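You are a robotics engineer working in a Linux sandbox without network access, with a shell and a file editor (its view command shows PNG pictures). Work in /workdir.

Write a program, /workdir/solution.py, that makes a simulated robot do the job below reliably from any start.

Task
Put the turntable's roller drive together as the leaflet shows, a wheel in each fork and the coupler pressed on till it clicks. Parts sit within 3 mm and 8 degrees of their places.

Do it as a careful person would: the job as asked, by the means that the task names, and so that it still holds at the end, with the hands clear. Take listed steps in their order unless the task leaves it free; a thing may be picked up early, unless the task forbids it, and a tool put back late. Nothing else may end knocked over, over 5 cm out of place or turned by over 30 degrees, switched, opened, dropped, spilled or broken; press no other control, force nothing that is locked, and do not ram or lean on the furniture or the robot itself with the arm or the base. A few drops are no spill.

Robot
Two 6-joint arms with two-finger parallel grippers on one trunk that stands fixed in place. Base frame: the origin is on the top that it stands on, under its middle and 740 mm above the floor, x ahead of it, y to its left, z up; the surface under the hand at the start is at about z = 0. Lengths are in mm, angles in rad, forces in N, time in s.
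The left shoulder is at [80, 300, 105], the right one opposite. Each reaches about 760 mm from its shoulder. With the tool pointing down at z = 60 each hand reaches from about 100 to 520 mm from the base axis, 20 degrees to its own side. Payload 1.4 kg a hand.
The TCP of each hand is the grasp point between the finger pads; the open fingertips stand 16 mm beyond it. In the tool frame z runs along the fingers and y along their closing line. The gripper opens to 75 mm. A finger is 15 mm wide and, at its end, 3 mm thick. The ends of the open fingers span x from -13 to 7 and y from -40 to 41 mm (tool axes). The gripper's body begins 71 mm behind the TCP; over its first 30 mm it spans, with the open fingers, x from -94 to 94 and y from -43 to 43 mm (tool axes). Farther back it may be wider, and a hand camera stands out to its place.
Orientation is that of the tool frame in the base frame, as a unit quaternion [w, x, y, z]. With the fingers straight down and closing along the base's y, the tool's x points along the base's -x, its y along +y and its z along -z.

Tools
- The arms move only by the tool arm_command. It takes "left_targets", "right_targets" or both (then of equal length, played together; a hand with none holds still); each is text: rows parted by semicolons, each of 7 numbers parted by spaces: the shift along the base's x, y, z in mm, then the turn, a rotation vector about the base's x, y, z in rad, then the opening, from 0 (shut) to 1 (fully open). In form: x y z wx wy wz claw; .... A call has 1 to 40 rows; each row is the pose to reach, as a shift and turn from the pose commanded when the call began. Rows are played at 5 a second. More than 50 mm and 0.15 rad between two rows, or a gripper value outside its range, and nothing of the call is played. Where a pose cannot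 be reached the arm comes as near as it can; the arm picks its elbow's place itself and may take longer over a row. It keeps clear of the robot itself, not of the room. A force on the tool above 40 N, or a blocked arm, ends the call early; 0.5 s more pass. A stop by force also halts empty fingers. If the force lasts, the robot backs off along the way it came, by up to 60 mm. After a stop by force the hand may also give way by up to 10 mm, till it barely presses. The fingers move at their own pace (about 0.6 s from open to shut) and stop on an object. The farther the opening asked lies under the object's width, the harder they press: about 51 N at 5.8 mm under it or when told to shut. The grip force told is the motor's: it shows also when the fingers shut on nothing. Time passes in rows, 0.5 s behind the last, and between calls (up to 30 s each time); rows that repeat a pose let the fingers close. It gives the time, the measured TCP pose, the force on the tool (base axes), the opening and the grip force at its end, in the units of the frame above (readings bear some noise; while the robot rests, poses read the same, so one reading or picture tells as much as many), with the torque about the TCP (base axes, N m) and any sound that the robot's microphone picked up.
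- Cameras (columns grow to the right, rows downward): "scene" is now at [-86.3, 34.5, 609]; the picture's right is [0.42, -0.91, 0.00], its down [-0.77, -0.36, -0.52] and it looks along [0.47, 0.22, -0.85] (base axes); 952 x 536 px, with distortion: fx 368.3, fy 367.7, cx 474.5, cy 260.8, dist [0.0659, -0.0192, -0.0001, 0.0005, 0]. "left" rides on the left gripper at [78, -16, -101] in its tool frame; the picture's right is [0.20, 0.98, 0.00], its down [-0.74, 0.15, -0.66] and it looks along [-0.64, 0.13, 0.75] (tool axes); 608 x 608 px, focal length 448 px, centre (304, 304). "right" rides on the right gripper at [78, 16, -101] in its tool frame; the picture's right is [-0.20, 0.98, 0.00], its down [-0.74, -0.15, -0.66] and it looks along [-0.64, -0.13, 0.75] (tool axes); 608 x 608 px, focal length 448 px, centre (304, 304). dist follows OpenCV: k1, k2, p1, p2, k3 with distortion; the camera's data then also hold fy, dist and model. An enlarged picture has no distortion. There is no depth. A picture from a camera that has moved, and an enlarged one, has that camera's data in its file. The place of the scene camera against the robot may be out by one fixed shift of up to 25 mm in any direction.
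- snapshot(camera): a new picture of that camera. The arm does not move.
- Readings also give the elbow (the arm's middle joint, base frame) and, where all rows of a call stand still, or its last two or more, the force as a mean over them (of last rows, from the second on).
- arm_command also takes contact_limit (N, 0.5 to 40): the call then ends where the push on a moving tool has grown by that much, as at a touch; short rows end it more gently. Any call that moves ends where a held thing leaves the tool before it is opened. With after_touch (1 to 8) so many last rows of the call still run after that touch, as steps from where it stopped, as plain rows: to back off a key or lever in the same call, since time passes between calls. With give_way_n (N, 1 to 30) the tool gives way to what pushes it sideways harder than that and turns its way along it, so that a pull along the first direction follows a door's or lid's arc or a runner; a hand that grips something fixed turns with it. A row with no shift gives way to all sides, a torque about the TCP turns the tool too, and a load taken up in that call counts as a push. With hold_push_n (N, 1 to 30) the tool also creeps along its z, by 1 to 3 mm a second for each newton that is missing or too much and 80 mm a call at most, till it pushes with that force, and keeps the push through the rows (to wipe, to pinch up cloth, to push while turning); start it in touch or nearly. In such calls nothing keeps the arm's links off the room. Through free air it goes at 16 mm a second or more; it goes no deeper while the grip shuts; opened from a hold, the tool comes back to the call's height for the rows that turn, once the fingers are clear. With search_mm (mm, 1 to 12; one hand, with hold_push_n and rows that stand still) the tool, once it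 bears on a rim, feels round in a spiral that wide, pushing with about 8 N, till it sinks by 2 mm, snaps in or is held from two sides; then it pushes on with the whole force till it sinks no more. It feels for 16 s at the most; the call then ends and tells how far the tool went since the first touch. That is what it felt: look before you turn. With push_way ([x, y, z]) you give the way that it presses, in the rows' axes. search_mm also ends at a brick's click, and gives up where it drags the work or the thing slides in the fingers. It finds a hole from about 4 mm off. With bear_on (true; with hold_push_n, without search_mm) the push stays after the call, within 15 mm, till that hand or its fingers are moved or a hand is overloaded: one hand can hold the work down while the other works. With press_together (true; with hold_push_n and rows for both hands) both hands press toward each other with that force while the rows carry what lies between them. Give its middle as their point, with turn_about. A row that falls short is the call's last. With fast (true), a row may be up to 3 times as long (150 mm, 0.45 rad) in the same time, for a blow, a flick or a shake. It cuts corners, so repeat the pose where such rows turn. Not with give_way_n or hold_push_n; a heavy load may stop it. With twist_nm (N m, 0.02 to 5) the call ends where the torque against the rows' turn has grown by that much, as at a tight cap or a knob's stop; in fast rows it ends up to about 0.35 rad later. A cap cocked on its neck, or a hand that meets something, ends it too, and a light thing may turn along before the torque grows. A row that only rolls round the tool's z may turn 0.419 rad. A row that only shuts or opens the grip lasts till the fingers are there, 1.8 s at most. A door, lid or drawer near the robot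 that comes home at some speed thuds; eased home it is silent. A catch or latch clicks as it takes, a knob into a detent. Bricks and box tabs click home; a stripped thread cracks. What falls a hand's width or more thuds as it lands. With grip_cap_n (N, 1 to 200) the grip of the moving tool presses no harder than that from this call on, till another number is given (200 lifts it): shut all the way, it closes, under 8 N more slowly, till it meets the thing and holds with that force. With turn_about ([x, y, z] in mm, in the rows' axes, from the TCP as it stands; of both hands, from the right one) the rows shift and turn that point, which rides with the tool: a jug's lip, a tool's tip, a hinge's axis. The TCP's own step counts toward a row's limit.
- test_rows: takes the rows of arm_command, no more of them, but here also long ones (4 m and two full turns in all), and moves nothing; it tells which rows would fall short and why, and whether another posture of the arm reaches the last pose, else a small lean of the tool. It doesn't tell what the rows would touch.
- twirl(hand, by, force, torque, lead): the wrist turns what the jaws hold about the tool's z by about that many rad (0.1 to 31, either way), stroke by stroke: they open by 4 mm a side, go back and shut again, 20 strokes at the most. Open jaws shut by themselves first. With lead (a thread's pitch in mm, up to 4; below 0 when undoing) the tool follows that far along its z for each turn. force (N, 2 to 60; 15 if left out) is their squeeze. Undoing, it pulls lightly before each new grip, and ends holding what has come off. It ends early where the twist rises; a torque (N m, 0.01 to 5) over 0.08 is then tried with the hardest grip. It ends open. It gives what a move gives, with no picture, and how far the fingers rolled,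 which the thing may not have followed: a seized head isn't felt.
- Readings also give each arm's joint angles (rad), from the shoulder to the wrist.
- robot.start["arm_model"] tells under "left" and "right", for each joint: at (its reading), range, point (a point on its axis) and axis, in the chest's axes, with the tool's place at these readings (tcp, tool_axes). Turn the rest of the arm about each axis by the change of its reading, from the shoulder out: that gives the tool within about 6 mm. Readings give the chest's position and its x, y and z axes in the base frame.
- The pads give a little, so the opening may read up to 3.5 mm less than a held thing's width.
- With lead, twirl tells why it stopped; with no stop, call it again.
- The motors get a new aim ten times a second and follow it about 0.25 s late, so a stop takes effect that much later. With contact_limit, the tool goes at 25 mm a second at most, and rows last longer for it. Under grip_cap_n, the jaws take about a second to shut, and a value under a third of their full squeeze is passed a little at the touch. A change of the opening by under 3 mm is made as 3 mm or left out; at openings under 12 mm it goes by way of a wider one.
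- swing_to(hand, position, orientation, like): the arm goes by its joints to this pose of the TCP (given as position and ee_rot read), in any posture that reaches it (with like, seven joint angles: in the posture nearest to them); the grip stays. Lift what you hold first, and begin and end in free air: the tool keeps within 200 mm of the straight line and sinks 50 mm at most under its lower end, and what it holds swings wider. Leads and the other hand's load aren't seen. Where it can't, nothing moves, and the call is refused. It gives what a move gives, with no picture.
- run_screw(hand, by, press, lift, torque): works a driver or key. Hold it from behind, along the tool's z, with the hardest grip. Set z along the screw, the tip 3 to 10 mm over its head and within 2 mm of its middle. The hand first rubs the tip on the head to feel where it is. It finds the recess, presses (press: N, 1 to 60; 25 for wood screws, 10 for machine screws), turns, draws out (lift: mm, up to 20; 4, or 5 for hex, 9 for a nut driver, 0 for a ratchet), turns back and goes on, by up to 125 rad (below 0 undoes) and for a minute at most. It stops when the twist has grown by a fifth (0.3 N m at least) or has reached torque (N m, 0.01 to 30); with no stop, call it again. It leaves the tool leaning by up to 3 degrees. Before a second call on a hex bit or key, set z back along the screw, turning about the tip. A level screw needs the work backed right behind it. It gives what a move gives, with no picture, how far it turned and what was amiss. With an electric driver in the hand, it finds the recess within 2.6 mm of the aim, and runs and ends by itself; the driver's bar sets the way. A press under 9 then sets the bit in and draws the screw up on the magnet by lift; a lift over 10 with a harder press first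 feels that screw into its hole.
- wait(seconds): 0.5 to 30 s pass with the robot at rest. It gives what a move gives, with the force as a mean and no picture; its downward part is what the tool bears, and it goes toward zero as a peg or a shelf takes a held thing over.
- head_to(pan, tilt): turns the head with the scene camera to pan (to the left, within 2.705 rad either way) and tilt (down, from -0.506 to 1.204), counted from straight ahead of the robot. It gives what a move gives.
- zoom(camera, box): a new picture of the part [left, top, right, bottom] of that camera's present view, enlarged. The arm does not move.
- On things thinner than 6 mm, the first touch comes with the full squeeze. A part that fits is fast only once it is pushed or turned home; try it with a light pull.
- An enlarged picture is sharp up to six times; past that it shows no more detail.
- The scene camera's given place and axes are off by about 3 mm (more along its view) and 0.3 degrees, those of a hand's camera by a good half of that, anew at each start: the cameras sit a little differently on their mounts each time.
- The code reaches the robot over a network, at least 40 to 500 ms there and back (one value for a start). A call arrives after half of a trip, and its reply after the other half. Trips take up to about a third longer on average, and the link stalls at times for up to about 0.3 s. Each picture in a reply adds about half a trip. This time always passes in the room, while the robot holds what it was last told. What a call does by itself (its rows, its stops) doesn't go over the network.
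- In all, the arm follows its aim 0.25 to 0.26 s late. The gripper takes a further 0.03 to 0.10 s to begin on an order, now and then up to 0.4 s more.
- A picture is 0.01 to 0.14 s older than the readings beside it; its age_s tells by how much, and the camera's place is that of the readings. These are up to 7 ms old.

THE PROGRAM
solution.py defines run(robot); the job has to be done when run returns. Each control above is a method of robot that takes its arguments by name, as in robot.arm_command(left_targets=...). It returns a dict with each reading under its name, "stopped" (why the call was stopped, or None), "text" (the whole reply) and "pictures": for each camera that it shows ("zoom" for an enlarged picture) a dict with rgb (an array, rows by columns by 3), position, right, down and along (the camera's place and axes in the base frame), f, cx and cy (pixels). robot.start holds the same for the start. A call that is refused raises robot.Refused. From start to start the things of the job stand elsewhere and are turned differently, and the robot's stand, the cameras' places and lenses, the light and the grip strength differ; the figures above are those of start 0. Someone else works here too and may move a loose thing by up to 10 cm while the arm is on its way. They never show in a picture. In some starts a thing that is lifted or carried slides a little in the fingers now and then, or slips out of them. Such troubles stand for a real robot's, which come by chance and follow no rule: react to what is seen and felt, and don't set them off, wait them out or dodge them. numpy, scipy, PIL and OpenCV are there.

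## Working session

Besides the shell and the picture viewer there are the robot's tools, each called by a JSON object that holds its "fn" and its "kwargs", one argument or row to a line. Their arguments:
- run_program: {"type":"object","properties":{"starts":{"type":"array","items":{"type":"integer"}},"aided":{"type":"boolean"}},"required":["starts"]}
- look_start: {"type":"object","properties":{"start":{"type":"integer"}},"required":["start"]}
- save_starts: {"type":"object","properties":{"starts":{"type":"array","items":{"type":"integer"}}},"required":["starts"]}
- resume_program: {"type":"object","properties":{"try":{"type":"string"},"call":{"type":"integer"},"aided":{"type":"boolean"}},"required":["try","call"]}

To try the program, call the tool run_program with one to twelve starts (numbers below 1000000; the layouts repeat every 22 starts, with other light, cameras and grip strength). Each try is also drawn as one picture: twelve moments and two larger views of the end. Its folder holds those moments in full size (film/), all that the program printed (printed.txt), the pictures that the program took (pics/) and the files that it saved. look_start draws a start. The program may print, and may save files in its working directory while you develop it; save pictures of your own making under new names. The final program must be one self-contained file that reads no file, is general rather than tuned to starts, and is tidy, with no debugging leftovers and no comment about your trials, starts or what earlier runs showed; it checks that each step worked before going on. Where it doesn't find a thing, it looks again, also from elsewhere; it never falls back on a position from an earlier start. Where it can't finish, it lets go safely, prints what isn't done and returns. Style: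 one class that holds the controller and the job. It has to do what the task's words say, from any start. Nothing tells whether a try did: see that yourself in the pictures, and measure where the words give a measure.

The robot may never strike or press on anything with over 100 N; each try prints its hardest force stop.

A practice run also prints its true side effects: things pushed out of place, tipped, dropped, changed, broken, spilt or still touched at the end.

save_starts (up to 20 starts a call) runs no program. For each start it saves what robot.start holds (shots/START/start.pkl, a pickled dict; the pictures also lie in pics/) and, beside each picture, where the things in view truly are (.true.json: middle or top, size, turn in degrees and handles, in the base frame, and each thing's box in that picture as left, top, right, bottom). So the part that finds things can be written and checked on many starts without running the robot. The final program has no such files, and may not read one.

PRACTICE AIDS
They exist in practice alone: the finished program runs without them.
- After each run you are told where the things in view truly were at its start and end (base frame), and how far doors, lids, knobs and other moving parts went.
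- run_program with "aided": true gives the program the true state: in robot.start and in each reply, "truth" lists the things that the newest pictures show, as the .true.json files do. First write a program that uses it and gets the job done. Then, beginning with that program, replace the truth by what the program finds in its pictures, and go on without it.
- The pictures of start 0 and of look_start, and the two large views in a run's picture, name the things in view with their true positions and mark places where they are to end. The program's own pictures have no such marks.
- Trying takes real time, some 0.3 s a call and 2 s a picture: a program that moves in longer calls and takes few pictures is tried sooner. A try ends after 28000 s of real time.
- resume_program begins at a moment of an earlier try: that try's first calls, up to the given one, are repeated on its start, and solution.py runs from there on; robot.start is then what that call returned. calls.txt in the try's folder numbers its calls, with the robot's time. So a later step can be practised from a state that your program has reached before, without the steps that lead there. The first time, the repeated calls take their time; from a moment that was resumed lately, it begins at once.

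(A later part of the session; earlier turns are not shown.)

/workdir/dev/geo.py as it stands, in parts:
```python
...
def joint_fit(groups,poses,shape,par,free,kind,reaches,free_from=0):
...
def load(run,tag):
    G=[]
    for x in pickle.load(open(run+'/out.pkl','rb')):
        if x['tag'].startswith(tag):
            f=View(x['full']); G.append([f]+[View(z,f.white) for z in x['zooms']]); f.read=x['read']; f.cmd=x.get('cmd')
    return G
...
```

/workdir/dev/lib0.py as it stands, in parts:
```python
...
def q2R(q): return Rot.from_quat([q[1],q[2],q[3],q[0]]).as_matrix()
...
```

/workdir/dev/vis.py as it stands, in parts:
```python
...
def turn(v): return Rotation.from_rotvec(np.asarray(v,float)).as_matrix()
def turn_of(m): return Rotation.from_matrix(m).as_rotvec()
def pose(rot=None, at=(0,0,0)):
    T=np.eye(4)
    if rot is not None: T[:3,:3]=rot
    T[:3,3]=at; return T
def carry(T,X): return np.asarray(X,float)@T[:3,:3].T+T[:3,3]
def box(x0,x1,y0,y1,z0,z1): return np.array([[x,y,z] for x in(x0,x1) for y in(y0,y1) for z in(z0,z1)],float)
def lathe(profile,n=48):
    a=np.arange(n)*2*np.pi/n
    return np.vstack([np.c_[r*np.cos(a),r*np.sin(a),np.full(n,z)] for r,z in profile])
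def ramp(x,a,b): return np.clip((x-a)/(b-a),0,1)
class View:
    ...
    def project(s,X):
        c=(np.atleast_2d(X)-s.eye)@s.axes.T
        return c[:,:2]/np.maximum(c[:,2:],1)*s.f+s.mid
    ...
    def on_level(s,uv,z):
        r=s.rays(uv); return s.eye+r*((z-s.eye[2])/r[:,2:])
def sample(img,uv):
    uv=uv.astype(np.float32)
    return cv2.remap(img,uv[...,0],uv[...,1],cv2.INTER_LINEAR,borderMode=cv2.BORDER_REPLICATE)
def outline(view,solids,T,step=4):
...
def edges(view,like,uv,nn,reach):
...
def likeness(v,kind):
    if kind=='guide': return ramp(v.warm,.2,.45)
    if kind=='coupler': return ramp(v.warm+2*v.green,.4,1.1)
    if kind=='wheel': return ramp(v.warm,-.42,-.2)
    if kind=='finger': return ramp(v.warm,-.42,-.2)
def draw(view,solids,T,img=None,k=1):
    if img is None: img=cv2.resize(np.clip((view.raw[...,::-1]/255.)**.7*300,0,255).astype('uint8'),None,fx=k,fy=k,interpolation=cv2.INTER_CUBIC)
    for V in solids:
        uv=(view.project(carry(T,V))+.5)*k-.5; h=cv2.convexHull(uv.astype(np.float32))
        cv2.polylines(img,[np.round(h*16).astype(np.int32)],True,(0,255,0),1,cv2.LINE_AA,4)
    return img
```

View /workdir/dev/a.png

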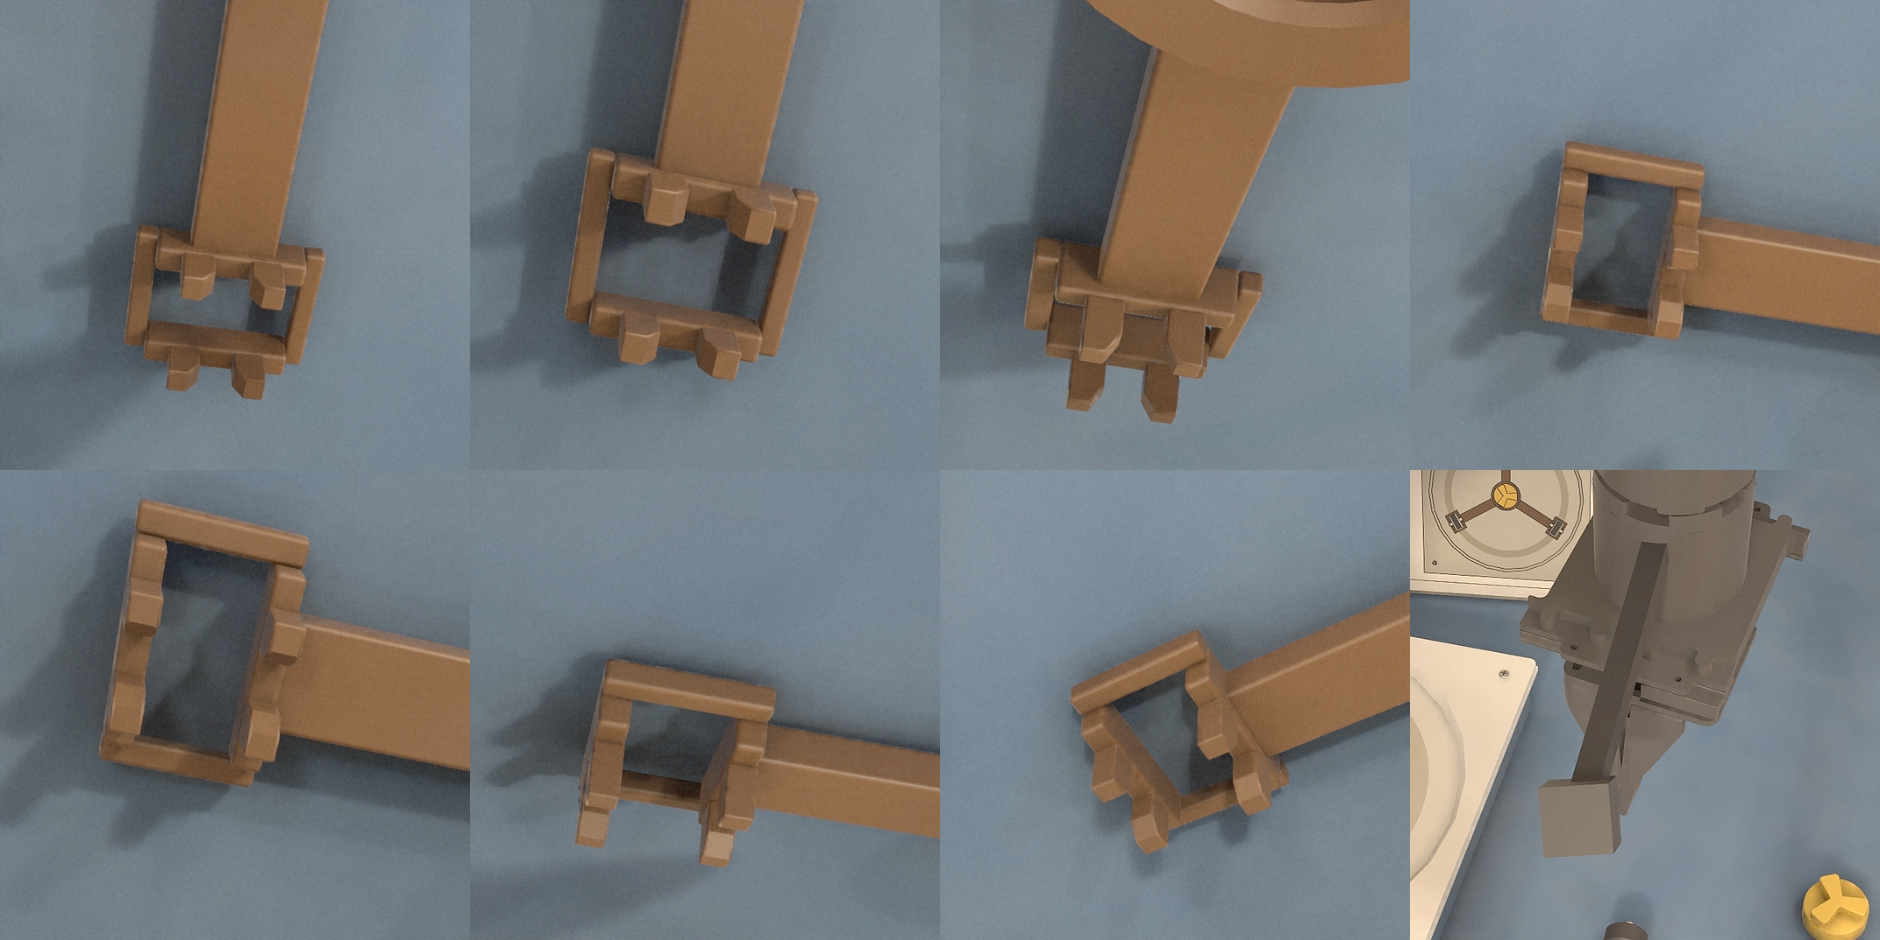

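```bash
cd /workdir; python3 - <<'E'
s=open('dev/vis.py').read()
s=s.replace("""    uv=uv.astype(np.float32)
    return cv2.remap(img,uv[...,0],uv[...,1],cv2.INTER_LINEAR,borderMode=cv2.BORDER_REPLICATE)""","""    if uv.size==0: return np.zeros(uv.shape[:-1]+img.shape[2:],img.dtype)
    grid=uv.astype(np.float32).reshape(len(uv),-1,2)
    return cv2.remap(img,grid,None,cv2.INTER_LINEAR,borderMode=cv2.BORDER_REPLICATE).reshape(uv.shape[:-1]+img.shape[2:])""")
open('dev/vis.py','w').write(s)
E
time python3 dev/geo.py
```

```text
median res 0.8286459216207724 3302
{'hub': 20.0, 'hh': 16.0, 'aw': 6.0, 'ah': 5.0, 'i0': 70.0, 't': 3.0, 'R': 89.0, 'bw': 12.0, 'bh': 8.0, 's0': 3.0, 's1': 4.5, 's2': 7.0, 'z1': 12.0, 'z2': 15.0, 'e0': 12.0, 'e1': 15.0, 'eh': 4.0}Traceback (most recent call last):
  File "/workdir/dev/geo.py", line 56, in <module>
    par,poses=joint_fit(G,poses,guide,par,[k for k in par if k!='R'],'guide',[6,5,4,3,3,2,2],1)
              ~~~~~~~~~^^^^^^^^^^^^^^^^^^^^^^^^^^^^^^^^^^^^^^^^^^^^^^^^^^^^^^^^^^^^^^^^^^^^^^^^
  File "/workdir/dev/geo.py", line 11, in joint_fit
    P,uv,nn,ix=outline(v,S,T)
               ~~~~~~~^^^^^^^
  File "/workdir/dev/vis.py", line 47, in outline
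    for d in(2,4): ok&=sample(mask,uv+d*nn)==0
                       ~~~~~~^^^^^^^^^^^^^^
  File "/workdir/dev/vis.py", line 35, in sample
    return cv2.remap(img,grid,None,cv2.INTER_LINEAR,borderMode=cv2.BORDER_REPLICATE).reshape(uv.shape[:-1]+img.shape[2:])
           ~~~~~~~~~^^^^^^^^^^^^^^^^^^^^^^^^^^^^^^^^^^^^^^^^^^^^^^^^^^^^^^^^^^^^^^^^
cv2.error: OpenCV(4.12.0) /io/opencv/modules/imgproc/src/imgwarp.cpp:1713: error: (-215:Assertion failed) dst.cols < SHRT_MAX && dst.rows < SHRT_MAX && src.cols < SHRT_MAX && src.rows < SHRT_MAX in function 'remap'


real	0m7.247s
user	0m11.523s
sys	0m0.435s
```

```bash
cd /workdir; python3 - <<'E'
s=open('dev/vis.py').read()
s=s.replace("""    for d in(2,4): ok&=sample(mask,uv+d*nn)==0
""","""    P,uv,nn,ia,ib,tt=[x[ok] for x in(P,uv,nn,ia,ib,tt)]; ok=ok[ok]
    for d in(2,4): ok&=sample(mask,uv+d*nn)==0
""")
open('dev/vis.py','w').write(s)
E
time python3 dev/geo.py
```

```text
median res 0.8286459216207724 3302
{'hub': 20.0, 'hh': 16.0, 'aw': 6.0, 'ah': 5.0, 'i0': 70.0, 't': 3.0, 'R': 89.0, 'bw': 12.0, 'bh': 8.0, 's0': 3.0, 's1': 4.5, 's2': 7.0, 'z1': 12.0, 'z2': 15.0, 'e0': 12.0, 'e1': 15.0, 'eh': 4.0}
median res 0.355153858298564 9480
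{'hub': 19.87, 'hh': 13.7, 'aw': 5.81, 'ah': 4.6, 'i0': 70.36, 't': 3.24, 'R': 89.0, 'bw': 10.28, 'bh': 5.85, 's0': 2.67, 's1': 4.18, 's2': 6.9, 'z1': 10.29, 'z2': 12.7, 'e0': 10.6, 'e1': 13.29, 'eh': 2.59}
[264.85 555.32   5.72] [-0.25 -2.    1.29]
[265.4  556.14   6.65] [ 0.04 -2.16  1.45]
[266.46 558.25   8.55] [ 0.32 -2.18  1.54]
[264.88 555.88   5.77] [-0.01 -1.95  1.2 ]
[266.42 557.38   8.68] [ 0.17 -2.26  0.03]
[266.61 557.52   5.25] [ 0.58 -2.03  1.42]
[266.64 557.16   4.72] [ 0.68 -1.85  1.24]
[266.95 560.43   5.15] [ 1.25 -2.33 -0.66]
[264.7  550.58   1.77] [-0.83 -2.18  1.05]
[259.26 572.63 -26.41] [ 5.45 -4.57 -1.75]
[265.27 573.47  -3.01] [-1.58 -7.98 -6.19]
[257.86 549.16  13.14] [14.31 12.69 16.1 ]
real	0m28.795s
user	0m47.613s
sys	0m0.479s
```

View /workdir/dev/a.png

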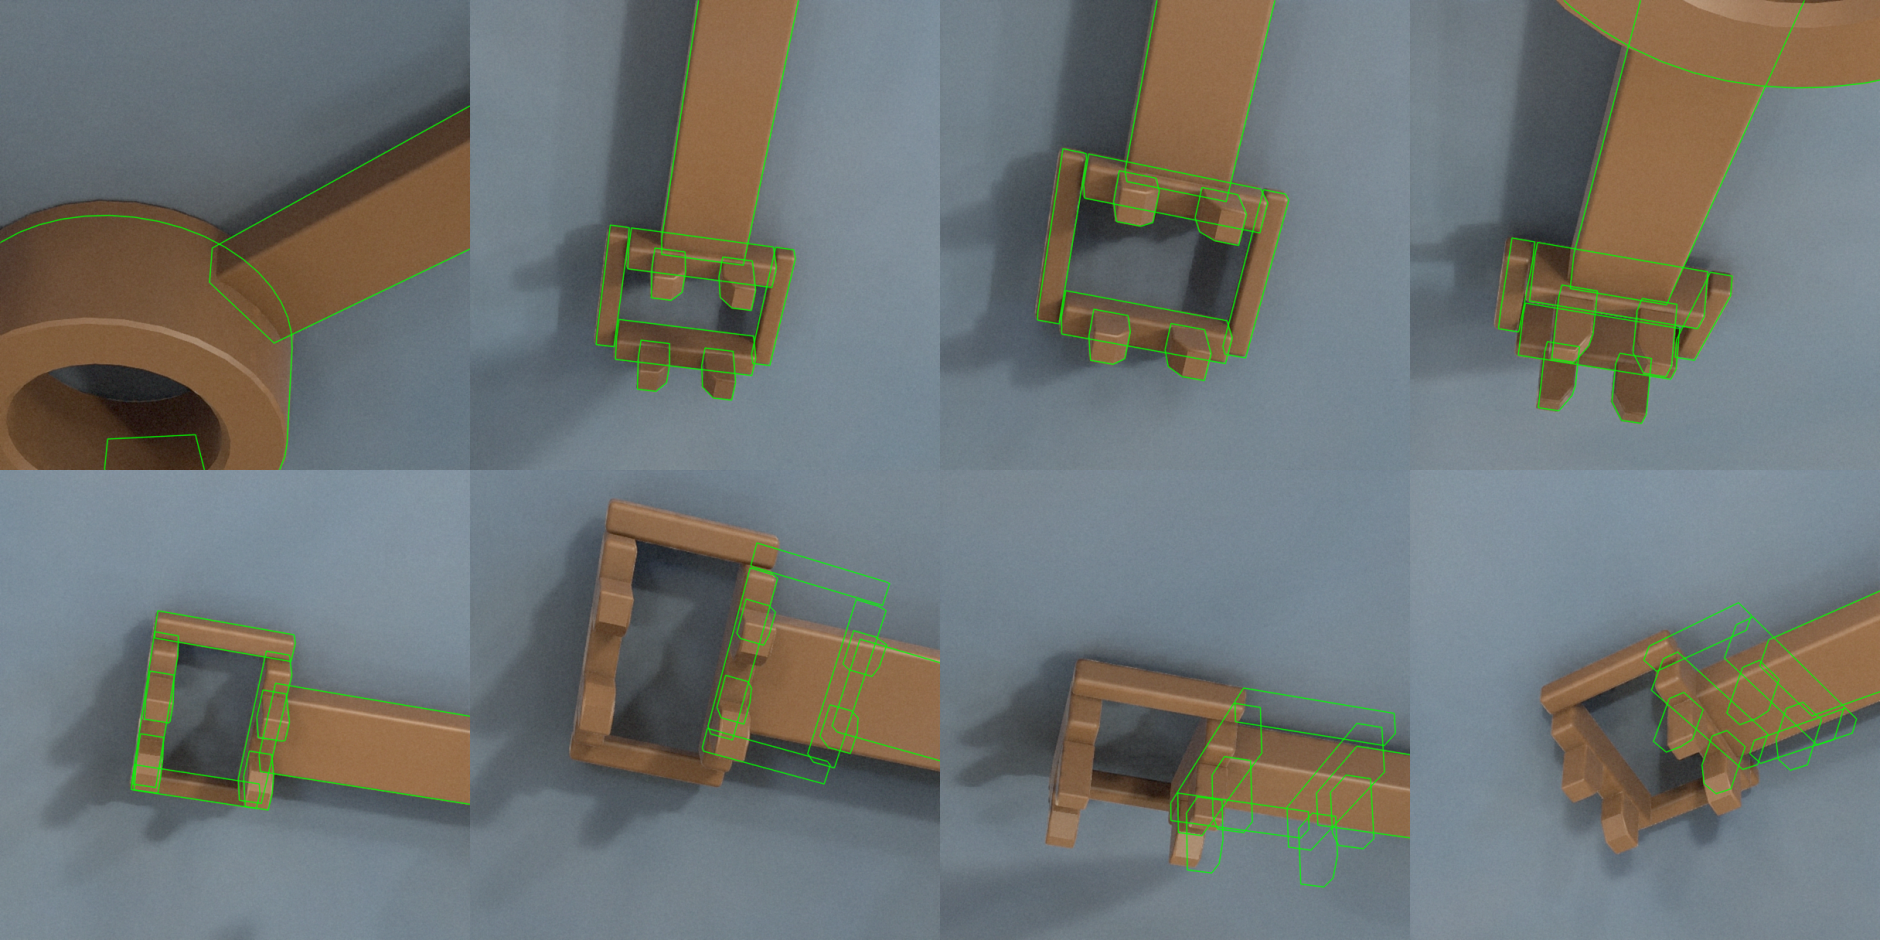

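```bash
cd /workdir; export OMP_NUM_THREADS=1; cat > dev/geo2.py <<'E'
from geo import *
def bbox(x0,x1,y0,y1,z0,z1,b=.35):
    y0,y1=sorted((y0,y1))
    return np.vstack([box(x0,x1,y0+b,y1-b,z0+b,z1-b),box(x0+b,x1-b,y0,y1,z0+b,z1-b),box(x0+b,x1-b,y0+b,y1-b,z0,z1)])
def guide(p):
    s=[lathe([(p['hub'],0),(p['hub'],p['hh']-.5),(p['hub']-.5,p['hh'])])]
    a=[bbox(18,p['i0']+1,-p['aw'],p['aw'],p['z0'],p['ah'])]
    for x0,x1 in((p['i0'],p['i0']+p['t']),(p['R']-p['t'],p['R'])):
        a.append(bbox(x0,x1,-p['bw'],p['bw'],p['z0'],p['bh']))
        for g in(1,-1):
            a.append(np.array([[x,g*y,z] for x in(x0,x1) for y,z in((p['s0'],p['bh']-1),(p['s0'],p['z1']),(p['s1'],p['z2']),(p['s2'],p['z2']),(p['s2'],p['bh']-1))]))
    for g in(1,-1): a.append(bbox(p['i0'],p['R'],g*p['e0'],g*p['e1'],p['z0'],p['eh']))
    return s+[v@turn([0,0,k*2*np.pi/3]).T for k in range(3) for v in a]
par={'hub': 20, 'hh': 16,'z0':2, 'aw': 6, 'ah': 7, 'i0': 70.5, 't': 3.2, 'R': 89.5, 'bw': 10.5, 'bh': 8, 's0': 2.67, 's1': 4.18, 's2': 6.9, 'z1': 12.3, 'z2': 15, 'e0': 10.6, 'e1': 13.5, 'eh': 5}
G=load('runs/006_start3','guide')+load('runs/007_start3','fork')
poses=[pose(turn(np.radians([0,-2,1]))@turn([0,0,np.radians(71)]),[265.5,555,3]) for g in G]
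for i in(9,10,11): poses[i][:3,3]=[264.7,550.5,0]
_,poses=joint_fit([g[:1] for g in G],poses,guide,par,[],'guide',[16,12,8,6,4])
par,poses=joint_fit(G,poses,guide,par,[k for k in par if k!='R'],'guide',[6,5,4,3,3,2,2],1)
for T in poses: print(T[:3,3],np.degrees(turn_of(T[:3,:3]@turn([0,0,-np.radians(71)]))))
def wheel(p):
    c=turn([0,np.pi/2,0])
    return [lathe([(p['r']-p['c'],-p['w']),(p['r'],p['c']-p['w']),(p['r'],p['w']-p['c']),(p['r']-p['c'],p['w'])])@c.T,lathe([(p['a']-.3,-p['l']),(p['a'],.3-p['l']),(p['a'],p['l']-.3),(p['a']-.3,p['l'])],16)@c.T]
def blob(v,kind,X,z):
    m=(likeness(v,kind)>.5).astype('uint8'); n,lab,st,ce=cv2.connectedComponentsWithStats(m); k=1+np.argmax(st[1:,4]); return v.on_level(ce[k],z)[0]
G=load('runs/006_start3','wheel'); G=[g[1:] for g in G]
par=dict(r=11,w=5,c=.8,a=2.2,l=10.5)
poses=[pose(turn([0,0,np.radians(-4)]),blob(g[0],'wheel',0,13)) for g in G]
_,poses=joint_fit(G,poses,wheel,par,[],'wheel',[10,8,6,4])
par,poses=joint_fit(G,poses,wheel,par,['w','c','a','l'],'wheel',[4,3,2,2])
for T in poses: print(T[:3,3],T[:3,0])
ims=[draw(g[-1],wheel(par),T) for g,T in zip(G,poses)]
def coupler(p):
    l=np.array([[x,g*y,z] for x,y in((0,p['y0']),(p['x1']-.8,p['y1']),(p['x1'],p['y1']-.8)) for g in(1,-1) for z in(p['h']-1,p['H']-.4)]+[[x,g*y,p['H']] for x,y in((0,p['y0']-.4),(p['x1']-.6,p['y1']-.6)) for g in(1,-1)])
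    return [lathe([(p['r']-.3,0),(p['r'],.3),(p['r'],p['h']-.3),(p['r']-.3,p['h'])])]+[l@turn([0,0,k*2*np.pi/3]).T for k in range(3)]
G=load('runs/006_start3','coupler')+[g[:1] for g in load('runs/006_start3','fingers 44')]; G=[g[-1:] for g in G[:3]]
par=dict(r=17,h=12,H=18,y0=2.5,y1=5.5,x1=16)
for a0 in(-101,):
    poses=[pose(turn([0,0,np.radians(a0+90)]),blob(g[0],'coupler',0,11)-[0,0,9]) for g in G]
    _,poses=joint_fit(G,poses,coupler,par,[],'coupler',[10,8,6,4])
par,poses=joint_fit(G,poses,coupler,par,['h','y1','x1','H'],'coupler',[4,3,2,2])
for T in poses: print(T[:3,3],T[:3,2])
ims+=[draw(g[-1],coupler(par),T) for g,T in zip(G,poses)]
cv2.imwrite('dev/a.png',cv2.resize(np.vstack([np.hstack(ims[:3]),np.hstack(ims[3:])]),None,fx=.7,fy=.7,interpolation=cv2.INTER_AREA))
E
time python3 dev/geo2.py
```

```text
median res 0.3366834498156345 3967
{'hub': 20.0, 'hh': 16.0, 'z0': 2.0, 'aw': 6.0, 'ah': 7.0, 'i0': 70.5, 't': 3.2, 'R': 89.5, 'bw': 10.5, 'bh': 8.0, 's0': 2.67, 's1': 4.18, 's2': 6.9, 'z1': 12.3, 'z2': 15.0, 'e0': 10.6, 'e1': 13.5, 'eh': 5.0}
median res 0.3357379046946103 11041
{'hub': 19.95, 'hh': 15.73, 'z0': 1.7, 'aw': 5.92, 'ah': 6.78, 'i0': 70.68, 't': 3.33, 'R': 89.5, 'bw': 10.47, 'bh': 8.06, 's0': 2.68, 's1': 4.14, 's2': 6.93, 'z1': 12.22, 'z2': 14.67, 'e0': 10.59, 'e1': 13.44, 'eh': 4.77}
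[265.49 555.41   2.83] [-0.25 -1.85  1.34]
[265.78 556.58   3.81] [ 0.07 -2.19  1.45]
[266.48 558.56   5.95] [ 0.26 -2.21  1.5 ]
[265.42 555.72   2.94] [-0.   -1.99  1.19]
[266.85 557.93   6.23] [ 0.18 -2.19  0.1 ]
[266.69 557.5    2.63] [ 0.53 -2.26  1.42]
[266.74 556.75   2.7 ] [ 0.43 -2.28  1.3 ]
[266.87 558.21   4.8 ] [ 0.48 -2.65 -0.51]
[264.8  551.22  -0.97] [-0.74 -2.13  1.09]
[264.96 551.36  -2.29] [-0.69 -2.16  1.26]
[267.88 554.5    2.05] [-0.71 -2.19 -0.43]
[264.62 553.51   0.47] [-0.9  -2.05  0.73]
median res 0.39169986170891763 676
{'r': 11.0, 'w': 5.0, 'c': 0.8, 'a': 2.2, 'l': 10.5}
median res 0.19535681550863354 689
{'r': 11.0, 'w': 5.32, 'c': 1.01, 'a': 2.25, 'l': 10.56}
[249.19  53.45  13.05] [ 1.   -0.03 -0.03]
[247.1   54.31  12.13] [ 1.   -0.04 -0.03]
[246.76  55.4   11.52] [ 1.   -0.04 -0.03]
median res 0.6111230327174464 694
{'r': 17.0, 'h': 12.0, 'H': 18.0, 'y0': 2.5, 'y1': 5.5, 'x1': 16.0}
median res 0.3752296642129714 661
{'r': 17.0, 'h': 10.86, 'H': 17.1, 'y0': 2.5, 'y1': 5.39, 'x1': 15.49}
[276.69 -51.47   1.01] [0.03 0.25 0.97]
[279.   -50.42   2.82] [0.02 0.07 1.  ]
[281.44 -51.45   4.63] [-0.01  0.04  1.  ]
real	0m23.351s
user	0m22.677s
sys	0m0.484s
```

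View /workdir/dev/a.png

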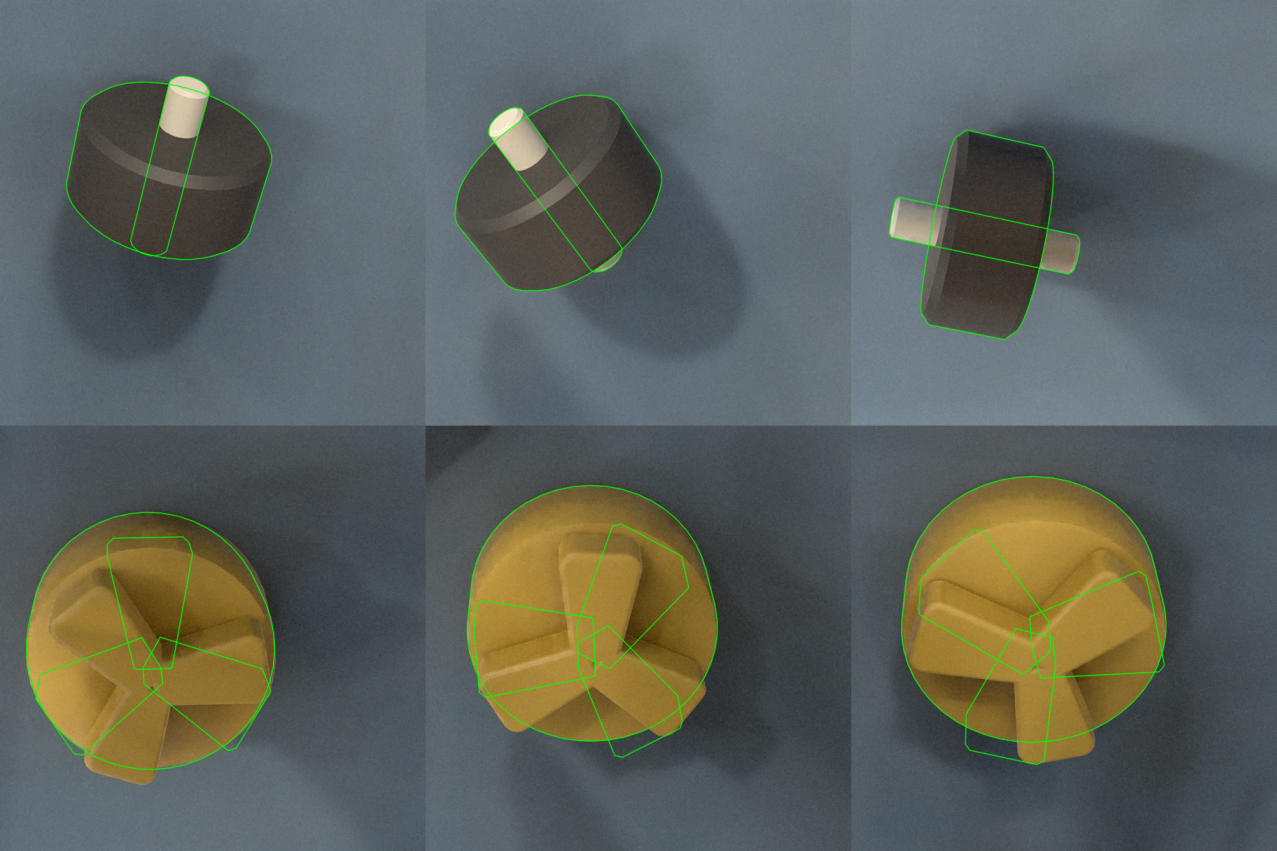

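```bash
cd /workdir; export OMP_NUM_THREADS=1; cat > dev/geo3.py <<'E'
from geo import *
def blob(v,kind,X,z):
    m=(likeness(v,kind)>.5).astype('uint8'); n,lab,st,ce=cv2.connectedComponentsWithStats(m); k=1+np.argmax(st[1:,4]); return v.on_level(ce[k],z)[0]
def coupler(p):
    l=np.array([[x,g*y,z] for x,y in((0,p['y0']),(p['x1']-.8,p['y1']),(p['x1'],p['y1']-.8)) for g in(1,-1) for z in(p['h']-1,p['H']-.4)]+[[x,g*y,p['H']] for x,y in((0,p['y0']-.4),(p['x1']-.6,p['y1']-.6)) for g in(1,-1)])
    return [lathe([(p['r']-.3,0),(p['r'],.3),(p['r'],p['h']-.3),(p['r']-.3,p['h'])])]+[l@turn([0,0,k*2*np.pi/3]).T for k in range(3)]
G=[g[-1:] for g in load('runs/006_start3','coupler')]
par=dict(r=17,h=12,H=18,y0=2.5,y1=5.3,x1=15.5)
poses=[pose(turn([0,0,np.radians(-101)]),blob(g[0],'coupler',0,11)-[0,0,9]) for g in G]
_,poses=joint_fit(G,poses,coupler,par,[],'coupler',[10,8,6,4])
par,poses=joint_fit(G,poses,coupler,par,['h','y1','x1'],'coupler',[4,3,2,2])
for T in poses: print(T[:3,3],T[:3,2])
ims=[draw(g[-1],coupler(par),T) for g,T in zip(G,poses)]
# ring
def ring_edges(v,T,r,sgn,reach):
    a=np.arange(180)*2*np.pi/180; P=np.c_[np.cos(a),np.sin(a),0*a]
    uv=v.project(carry(T,P*r)); tg=np.roll(uv,-1,0)-np.roll(uv,1,0); n=np.c_[tg[:,1],-tg[:,0]]; n/=np.linalg.norm(n,axis=1)[:,None]
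    n*=np.sign(((v.project(carry(T,P*(r+sgn)))-uv)*n).sum(1))[:,None]
    ok=(uv>4).all(1)&(uv<603).all(1)
    w=cv2.GaussianBlur(v.warm,(0,0),.7); like=ramp(w,.06,.2)
    d,g=edges(v,like,uv[ok],n[ok],reach); q=uv[ok]+d[:,None]*n[ok]
    bright=(sample(v.lum,q+4*n[ok])>4.5)&(sample(v.lum,q-3*n[ok])>4.3)
    k=(g>.35)&bright
    return P[ok][k],q[k],n[ok][k]
G=load('runs/006_start3','plinth')+load('runs/007_start3','plinth')+load('runs/007_start3','hyst')
v=G[0][0]; cv2.imwrite('dev/w.png',np.clip(v.warm*600+100,0,255).astype('uint8'))
poses=[]; rr=[75,85]
for g in G:
    v=g[0]; w=cv2.GaussianBlur(ramp(v.warm,.06,.2)*(v.lum>4.3)*(v.warm<.35),(0,0),3); a=np.arange(90)*2*np.pi/90; P=np.c_[80*np.cos(a),80*np.sin(a),0*a]
    C=np.array([[315+dx,259+dy,z] for dx in range(-14,15,2) for dy in range(-14,15,2) for z in range(20,46,2)],float)
    sc=sample(w.astype('float32'),v.project((C[:,None]+P).reshape(-1,3)).reshape(len(C),-1,2)).sum(1)
    T=pose(None,C[np.argmax(sc)]); poses.append(T)
for it,reach in enumerate((12,9,6,4,3,3)):
    ratios=[]
    for i,g in enumerate(G):
        v=g[0]; T=poses[i]; ob=[ring_edges(v,T,rr[0],-1,reach),ring_edges(v,T,rr[1],1,reach)]
        up=lambda x:pose(turn([x[0]/80,x[1]/80,0])@T[:3,:3],T[:3,3]+x[2:5])
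        f=lambda x:np.concatenate([((v.project(carry(up(x),P*r))-q)*n).sum(1) for (P,q,n),r in zip(ob,(rr[0]-x[5],rr[1]+x[5]))]+[x*.2])
        r=least_squares(f,np.zeros(6),loss='cauchy',f_scale=max(.6,reach/4)); poses[i]=up(r.x); ratios.append(r.x[5]); v.res=np.median(np.abs(r.fun)),len(r.fun)
    m=np.median(ratios); rr=[rr[0]-m,rr[1]+m]
print(rr)
for g,T in list(zip(G,poses))[:12]: print(T[:3,3],np.degrees(T[:2,2]),g[0].res)
pickle.dump([(g[0].read,pose(g[0].axes.T,g[0].eye),T) for g,T in zip(G,poses)],open('dev/ring3.pkl','wb'))
for i in(0,1,3):
    T=poses[i]; v=G[i][1]
    im=draw(v,[lathe([(12,0),(12,16),(10,20)]),lathe([(3.5,20),(3.5,27),(2.5,30)])],T); ims.append(im)
cv2.imwrite('dev/a.png',cv2.resize(np.vstack([np.hstack(ims[:3]),np.hstack(ims[3:])]),None,fx=.7,fy=.7,interpolation=cv2.INTER_AREA))
E
time python3 dev/geo3.py
```

```text
median res 0.4588481093497518 819
{'r': 17.0, 'h': 12.0, 'H': 18.0, 'y0': 2.5, 'y1': 5.3, 'x1': 15.5}
median res 0.3284531336516937 810
{'r': 17.0, 'h': 11.02, 'H': 18.0, 'y0': 2.5, 'y1': 5.02, 'x1': 15.21}
[276.74 -50.25   1.57] [0.04 0.07 1.  ]
[278.96 -50.37   2.77] [0.03 0.06 1.  ]
[281.57 -51.43   4.29] [-0.01  0.04  1.  ]
[np.float64(75.05706676070044), np.float64(84.94293323929956)]
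[314.54 251.99  36.87] [0.38 2.39] (np.float64(0.0956423703719019), 40)
[319.42 254.53  35.11] [-0.77  1.08] (np.float64(0.0723101369098101), 21)
[312.71 254.06  33.53] [0.07 2.96] (np.float64(0.16910840521088386), 67)
[315.25 253.36  36.73] [-0.51  2.85] (np.float64(0.10771502582573798), 200)
[312.58 252.85  34.18] [-0.15  2.55] (np.float64(0.10912818608470415), 79)
[315.13 248.8   37.94] [-0.06  0.05] (np.float64(0.0019763716635537), 8)
[317.42 253.13  38.43] [-1.3   1.36] (np.float64(0.036692569218885654), 19)
[309.9  252.68  32.06] [0.47 2.85] (np.float64(0.11211414323656929), 239)
[319. 257.  28.] [0. 0.] (np.float64(0.0), 6)
[315. 247.  36.] [0. 0.] (np.float64(0.0), 6)
[312.91 252.92  39.92] [0.04 0.04] (np.float64(3.106854801500278e-05), 7)
[314.65 250.17  35.97] [-0.43  2.67] (np.float64(0.0894891193887159), 84)
real	0m4.223s
user	0m3.657s
sys	0m0.573s
```

View /workdir/dev/a.png

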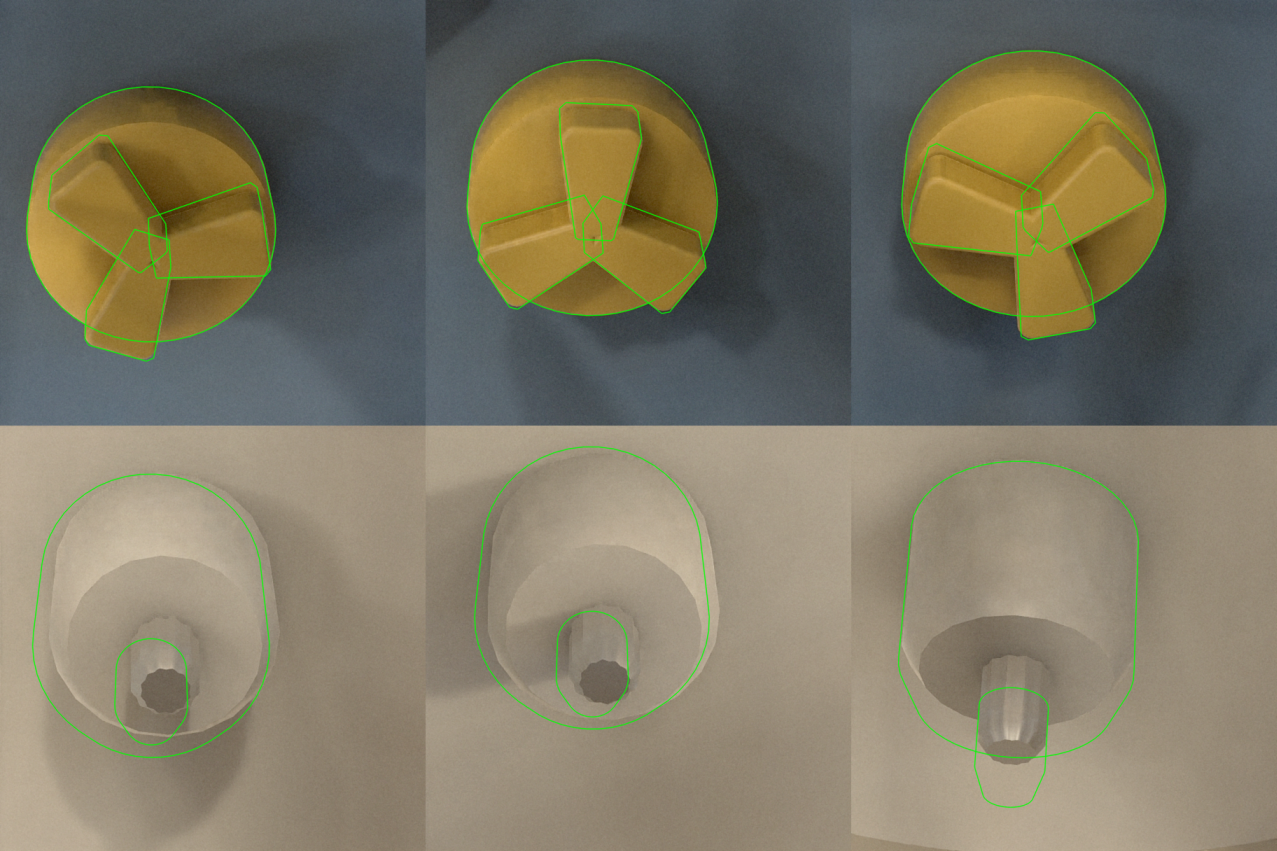

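```bash
cd /workdir; export OMP_NUM_THREADS=1; python3 - <<'E'
import sys; sys.path.insert(0,'dev')
from geo import *
v=load('runs/006_start3','plinth')[3][0]
T=pickle.load(open('dev/ring3.pkl','rb'))[3][2]
for a in(1.7,2.2,4.2):
  for r in(65,71,80,89,95):
    uv=v.project(carry(T,[[r*np.cos(a),r*np.sin(a),0]]))+np.random.randn(30,2)
    print(r,*['%.3f'%sample(x,uv).mean() for x in(v.warm,v.green,v.lum)],end=' | ')
  print()
s=open('dev/geo3.py').read()
s=s.replace("like=ramp(w,.06,.2)","like=(w-.6*v.lum)/.2").replace("k=(g>.35)&bright","k=(g>.4)&(g<1.6)&bright").replace("ramp(v.warm,.06,.2)*(v.lum>4.3)*(v.warm<.35)","np.clip(v.warm-.6*v.lum-cv2.GaussianBlur(v.warm-.6*v.lum,(0,0),15),-.1,.1)*(v.lum>4.3)*(v.warm<.35)")
s=s.replace("lathe([(12,0),(12,16),(10,20)]),lathe([(3.5,20),(3.5,27),(2.5,30)])","lathe([(12,0),(12,13),(10,16)]),lathe([(3.5,16),(3.5,23),(2.5,26)])")
s=s.replace("ims=[draw(g[-1],coupler(par),T) for g,T in zip(G,poses)]","ims=[]").replace("np.vstack([np.hstack(ims[:3]),np.hstack(ims[3:])])","np.hstack(ims)").replace("[:12]:",":")
open('dev/geo3.py','w').write(s)
E
python3 dev/geo3.py | tail -n +8 | sed 's/np.float64//g' | cut -c1-70,200-
```

```text
65 0.052 0.006 4.566 | 71 0.045 0.012 4.587 | 80 0.144 0.029 4.431 | 89 0.080 0.019 4.656 | 95 0.082 0.018 4.685 | 
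65 0.042 0.020 4.622 | 71 0.037 0.013 4.624 | 80 0.120 0.025 4.512 | 89 0.137 0.038 4.509 | 95 0.141 0.028 4.515 | 
65 0.058 0.021 4.888 | 71 0.057 0.017 4.863 | 80 0.112 0.028 4.726 | 89 0.130 0.037 4.650 | 95 0.130 0.037 4.650 | 
[(75.04917285051657), (84.95082714948343)]
[314.84 253.09  35.  ] [-0.53  2.52] ((0.12097341371946949), 216)
[318.2  254.57  36.83] [-0.88  2.41] ((0.14090941588271472), 213)
[312.48 254.02  33.72] [0.04 2.66] ((0.11759276325069001), 249)
[315.27 253.36  36.73] [-0.51  2.85] ((0.11464777059274664), 217)
[312.55 252.87  34.12] [-0.19  2.55] ((0.1284286900813418), 258)
[316.97 252.26  35.33] [-0.6   2.64] ((0.11822543314206863), 222)
[318.3  255.56  37.33] [-1.11  2.3 ] ((0.11304212898525132), 172)
[309.9  252.68  32.06] [0.47 2.86] ((0.11077921736814426), 242)
[317.36 253.11  37.34] [-0.76  2.37] ((0.13255309045182387), 201)
[315.63 249.9   35.37] [-0.5   2.78] ((0.12704859604994506), 276)
[316.85 253.77  35.54] [-0.75  2.36] ((0.11060595685230126), 167)
[314.64 250.14  36.  ] [-0.39  2.64] ((0.10601574849362522), 280)
[314.6  253.86  34.39] [-0.27  2.66] ((0.12030270094096636), 226)
[313.73 251.91  34.71] [-0.09  2.93] ((0.10212036448846312), 284)
[311.05 250.97  33.57] [0.24 2.86] ((0.12350412963290369), 283)
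[311.78 253.56  32.92] [0.2  2.45] ((0.11085207754816323), 220)
[313.2  253.36  34.09] [-0.08  2.37] ((0.10948220430743469), 215)
[319.79 254.87  37.58] [-0.94  2.11] ((0.1454262935551236), 220)
[314.5  250.63  35.46] [-0.19  2.58] ((0.08731593248896583), 236)
[315.08 250.2   34.15] [-0.26  2.35] ((0.12118377055317164), 316)
[314.59 252.61  34.83] [-0.43  2.66] ((0.11317539110011098), 253)
[315.35 253.87  35.18] [-0.49  2.73] ((0.12081149427340741), 252)
[314.93 251.98  35.28] [-0.46  2.68] ((0.1365050345552382), 216)
[314.65 251.85  34.75] [-0.41  2.71] ((0.10558677083730261), 253)
[314.83 253.38  35.05] [-0.45  2.71] ((0.13194155563012133), 251)
[315.08 252.86  34.72] [-0.4   2.71] ((0.12368451052481912), 251)
[314.74 252.94  35.  ] [-0.47  2.75] ((0.12320103871667332), 217)
[314.46 252.58  35.  ] [-0.39  2.72] ((0.10216962576027513), 256)
[314.69 252.88  34.64] [-0.43  2.69] ((0.1217672820209531), 240)
[314.14 252.45  34.8 ] [-0.28  2.74] ((0.10495928716690064), 252)
[315.01 251.76  34.66] [-0.41  2.74] ((0.11460347714572719), 250)
[315.16 252.6   34.56] [-0.48  2.71] ((0.13499549541491493), 209)
[313.81 252.39  34.93] [-0.24  2.67] ((0.1116181111490106), 245)
[314.8  253.19  34.96] [-0.34  2.73] ((0.12471799279433063), 215)
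[314.75 251.95  34.84] [-0.37  2.71] ((0.1215966139018632), 251)
[314.38 252.44  34.66] [-0.33  2.67] ((0.10730246406682689), 217)
[314.92 253.58  34.7 ] [-0.4   2.58] ((0.1137900903655222), 250)
[314.18 252.77  34.74] [-0.34  2.52] ((0.10930095545824531), 250)
[314.8  253.15  34.88] [-0.45  2.81] ((0.11996661331293224), 249)
[315.3  253.2   35.07] [-0.49  2.72] ((0.11932925768994528), 247)
[314.75 252.51  34.97] [-0.46  2.43] ((0.11791224406161539), 239)
[313.39 252.34  34.99] [-0.12  2.55] ((0.12682335207878587), 252)
[314.73 252.5   35.23] [-0.53  2.56] ((0.119264838756656), 249)
[315.43 252.73  34.99] [-0.53  2.6 ] ((0.11743852686487391), 250)
[314.4  253.32  34.88] [-0.36  2.58] ((0.10516174703931014), 253)
```

View /workdir/dev/a.png

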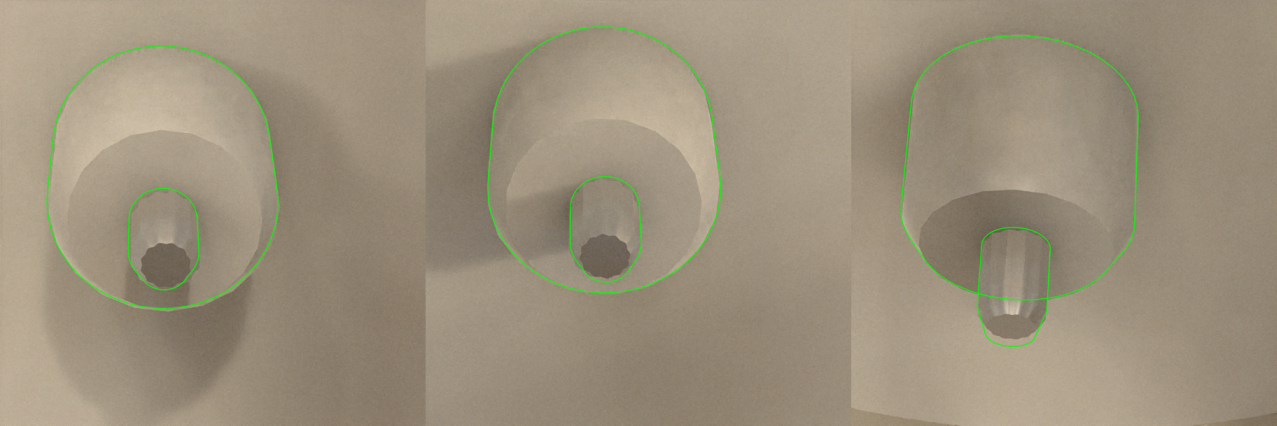

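```bash
cd /workdir; export OMP_NUM_THREADS=1; cat > dev/kin.py <<'E'
import sys; sys.path.insert(0,'dev')
from geo import *
from lib0 import q2R
class Kin:
    def __init__(s,start,h):
        m=start['arm_model'][h]; s.k=[0,1,3,4,5,6]
        s.at=np.array(m['at'])[s.k]; s.pt=np.array(m['point'])[s.k]+start['chest position']; s.ax=np.array(m['axis'])[s.k]; s.ax/=np.linalg.norm(s.ax,axis=1)[:,None]
        u,_,vt=np.linalg.svd(np.array(m['tool_axes']).T); s.T0=pose(u@vt,np.array(m['tcp'])+start['chest position'])
    def fk(s,q,jac=False):
        T=np.eye(4); A=[];P=[]
        for a,p,d in zip(s.ax,s.pt,q-s.at):
            A.append(T[:3,:3]@a); P.append(carry(T,p)); R=turn(a*d); T=T@pose(R,p-R@p)
        T=T@s.T0
        if jac: A=np.array(A); return T,np.vstack([np.cross(A,T[:3,3]-np.array(P)).T,A.T])
        return T
    def ik(s,T,q):
        for _ in range(6):
            F,J=s.fk(q,True); q=q+np.linalg.solve(J,np.r_[T[:3,3]-F[:3,3],turn_of(T[:3,:3]@F[:3,:3].T)])
        return q
if __name__=='__main__':
    st=pickle.load(open('shots/3/start.pkl','rb')); K=Kin(st,'left')
    D=pickle.load(open('dev/ring3.pkl','rb'))
    Hs=[np.linalg.inv(pose(q2R(r['left_ee_rot']),r['left_position']))@C for r,C,T in D]
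    H=pose(Rotation.from_matrix([h[:3,:3] for h in Hs]).mean().as_matrix(),np.mean([h[:3,3] for h in Hs],0)); np.set_printoptions(precision=4); print(H); np.set_printoptions(precision=2)
    Q=[];O=[]
    for r,C,T in D:
        q0=np.array(r['left_joint angles'])[K.k]; q=K.ik(C@np.linalg.inv(H),q0); Q.append(q); O.append(np.linalg.inv(C)@T)
    print('ik-read',np.degrees(np.array(Q)-[np.array(r['left_joint angles'])[K.k] for r,_,_ in D]).std(0))
    Q=np.array(Q); sg=np.zeros_like(Q)
    for i in range(1,len(Q)):
        sg[i]=np.clip(sg[i-1]+(Q[i]-Q[i-1])/np.radians(.2),-1,1)
    for back in(0,1):
        def res(x):
            o=[]
            for q,s,ob in zip(Q[5:],sg[5:],O[5:]):
                T=K.fk(q+np.radians(x[:6]+back*s*x[14:20]))@H@pose(turn(np.radians(x[6:9])),x[9:12])@ob
                o.append(np.r_[T[:3,3]-[315+x[12],259+x[13],35],np.degrees(T[:2,2])*3])
            return np.r_[np.ravel(o),x[:6]*.1,x[6:9]*2,x[9:12]*.3,x[12:14],x[14:]*.1]
        r=least_squares(res,np.zeros(20)); print(r.x); e=r.fun[:-20].reshape(-1,5); print('rms',e.std(0)/[1,1,1,3,3])
E
python3 dev/kin.py
cat > dev/fing.py <<'E'
from geo import *
from lib0 import q2R
G=load('runs/006_start3','fingers')+load('runs/006_start3','guide')[1:2]
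v=G[-1][0]; T=pose(q2R(v.read['left_ee_rot']),v.read['left_position'])
# rectified view of the right-hand finger's inner face
s=10; xs=np.arange(-60,20,1/s); zs=np.arange(-70,25,1/s); X,Z=np.meshgrid(xs,zs)
ims=[]
for g in(G[-1][2],G[-1][0]):
  pass
for vv,y in((G[-1][1],37.5),(G[-1][0],37.5)):
    uv=vv.project(carry(T,np.c_[X.ravel(),np.full(X.size,y),Z.ravel()])).reshape(*X.shape,2)
    im=np.clip((sample(vv.raw[...,::-1].copy(),uv)/255.)**.6*330,0,255).astype('uint8')
    for x in range(-60,20,10): cv2.line(im,(int((x+60)*s),0),(int((x+60)*s),2000),(0,255,0) if x else(0,0,255),1)
    for z in range(-70,25,10): cv2.line(im,(0,int((z+70)*s)),(2000,int((z+70)*s)),(0,255,0) if z else(0,0,255),1)
    ims.append(im)
cv2.imwrite('dev/a.png',cv2.resize(np.hstack(ims),None,fx=.7,fy=.7,interpolation=cv2.INTER_AREA))
E
python3 dev/fing.py
```

```text
[[   0.2017   -0.739    -0.6428   77.7179]
 [   0.9794    0.1526    0.1319  -16.3356]
 [   0.0006   -0.6562    0.7546 -100.952 ]
 [   0.        0.        0.        1.    ]]
ik-read [0.06 0.05 0.06 0.05 0.04 0.05]
[ 1.22  0.12  0.9  -0.43  2.47 -1.21  0.04  0.11  0.1  -0.08  3.73 -2.64 -1.87  0.3   0.    0.    0.    0.    0.    0.  ]
rms [0.51 0.83 0.24 0.13 0.11]
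[ 1.25  0.3   0.19  0.12  2.5  -1.07  0.04  0.05  0.04 -0.03  2.41 -0.91 -0.92  0.15 -0.18 -0.08 -0.01 -0.05 -0.12  0.05]
rms [0.45 0.39 0.2  0.09 0.07]
```

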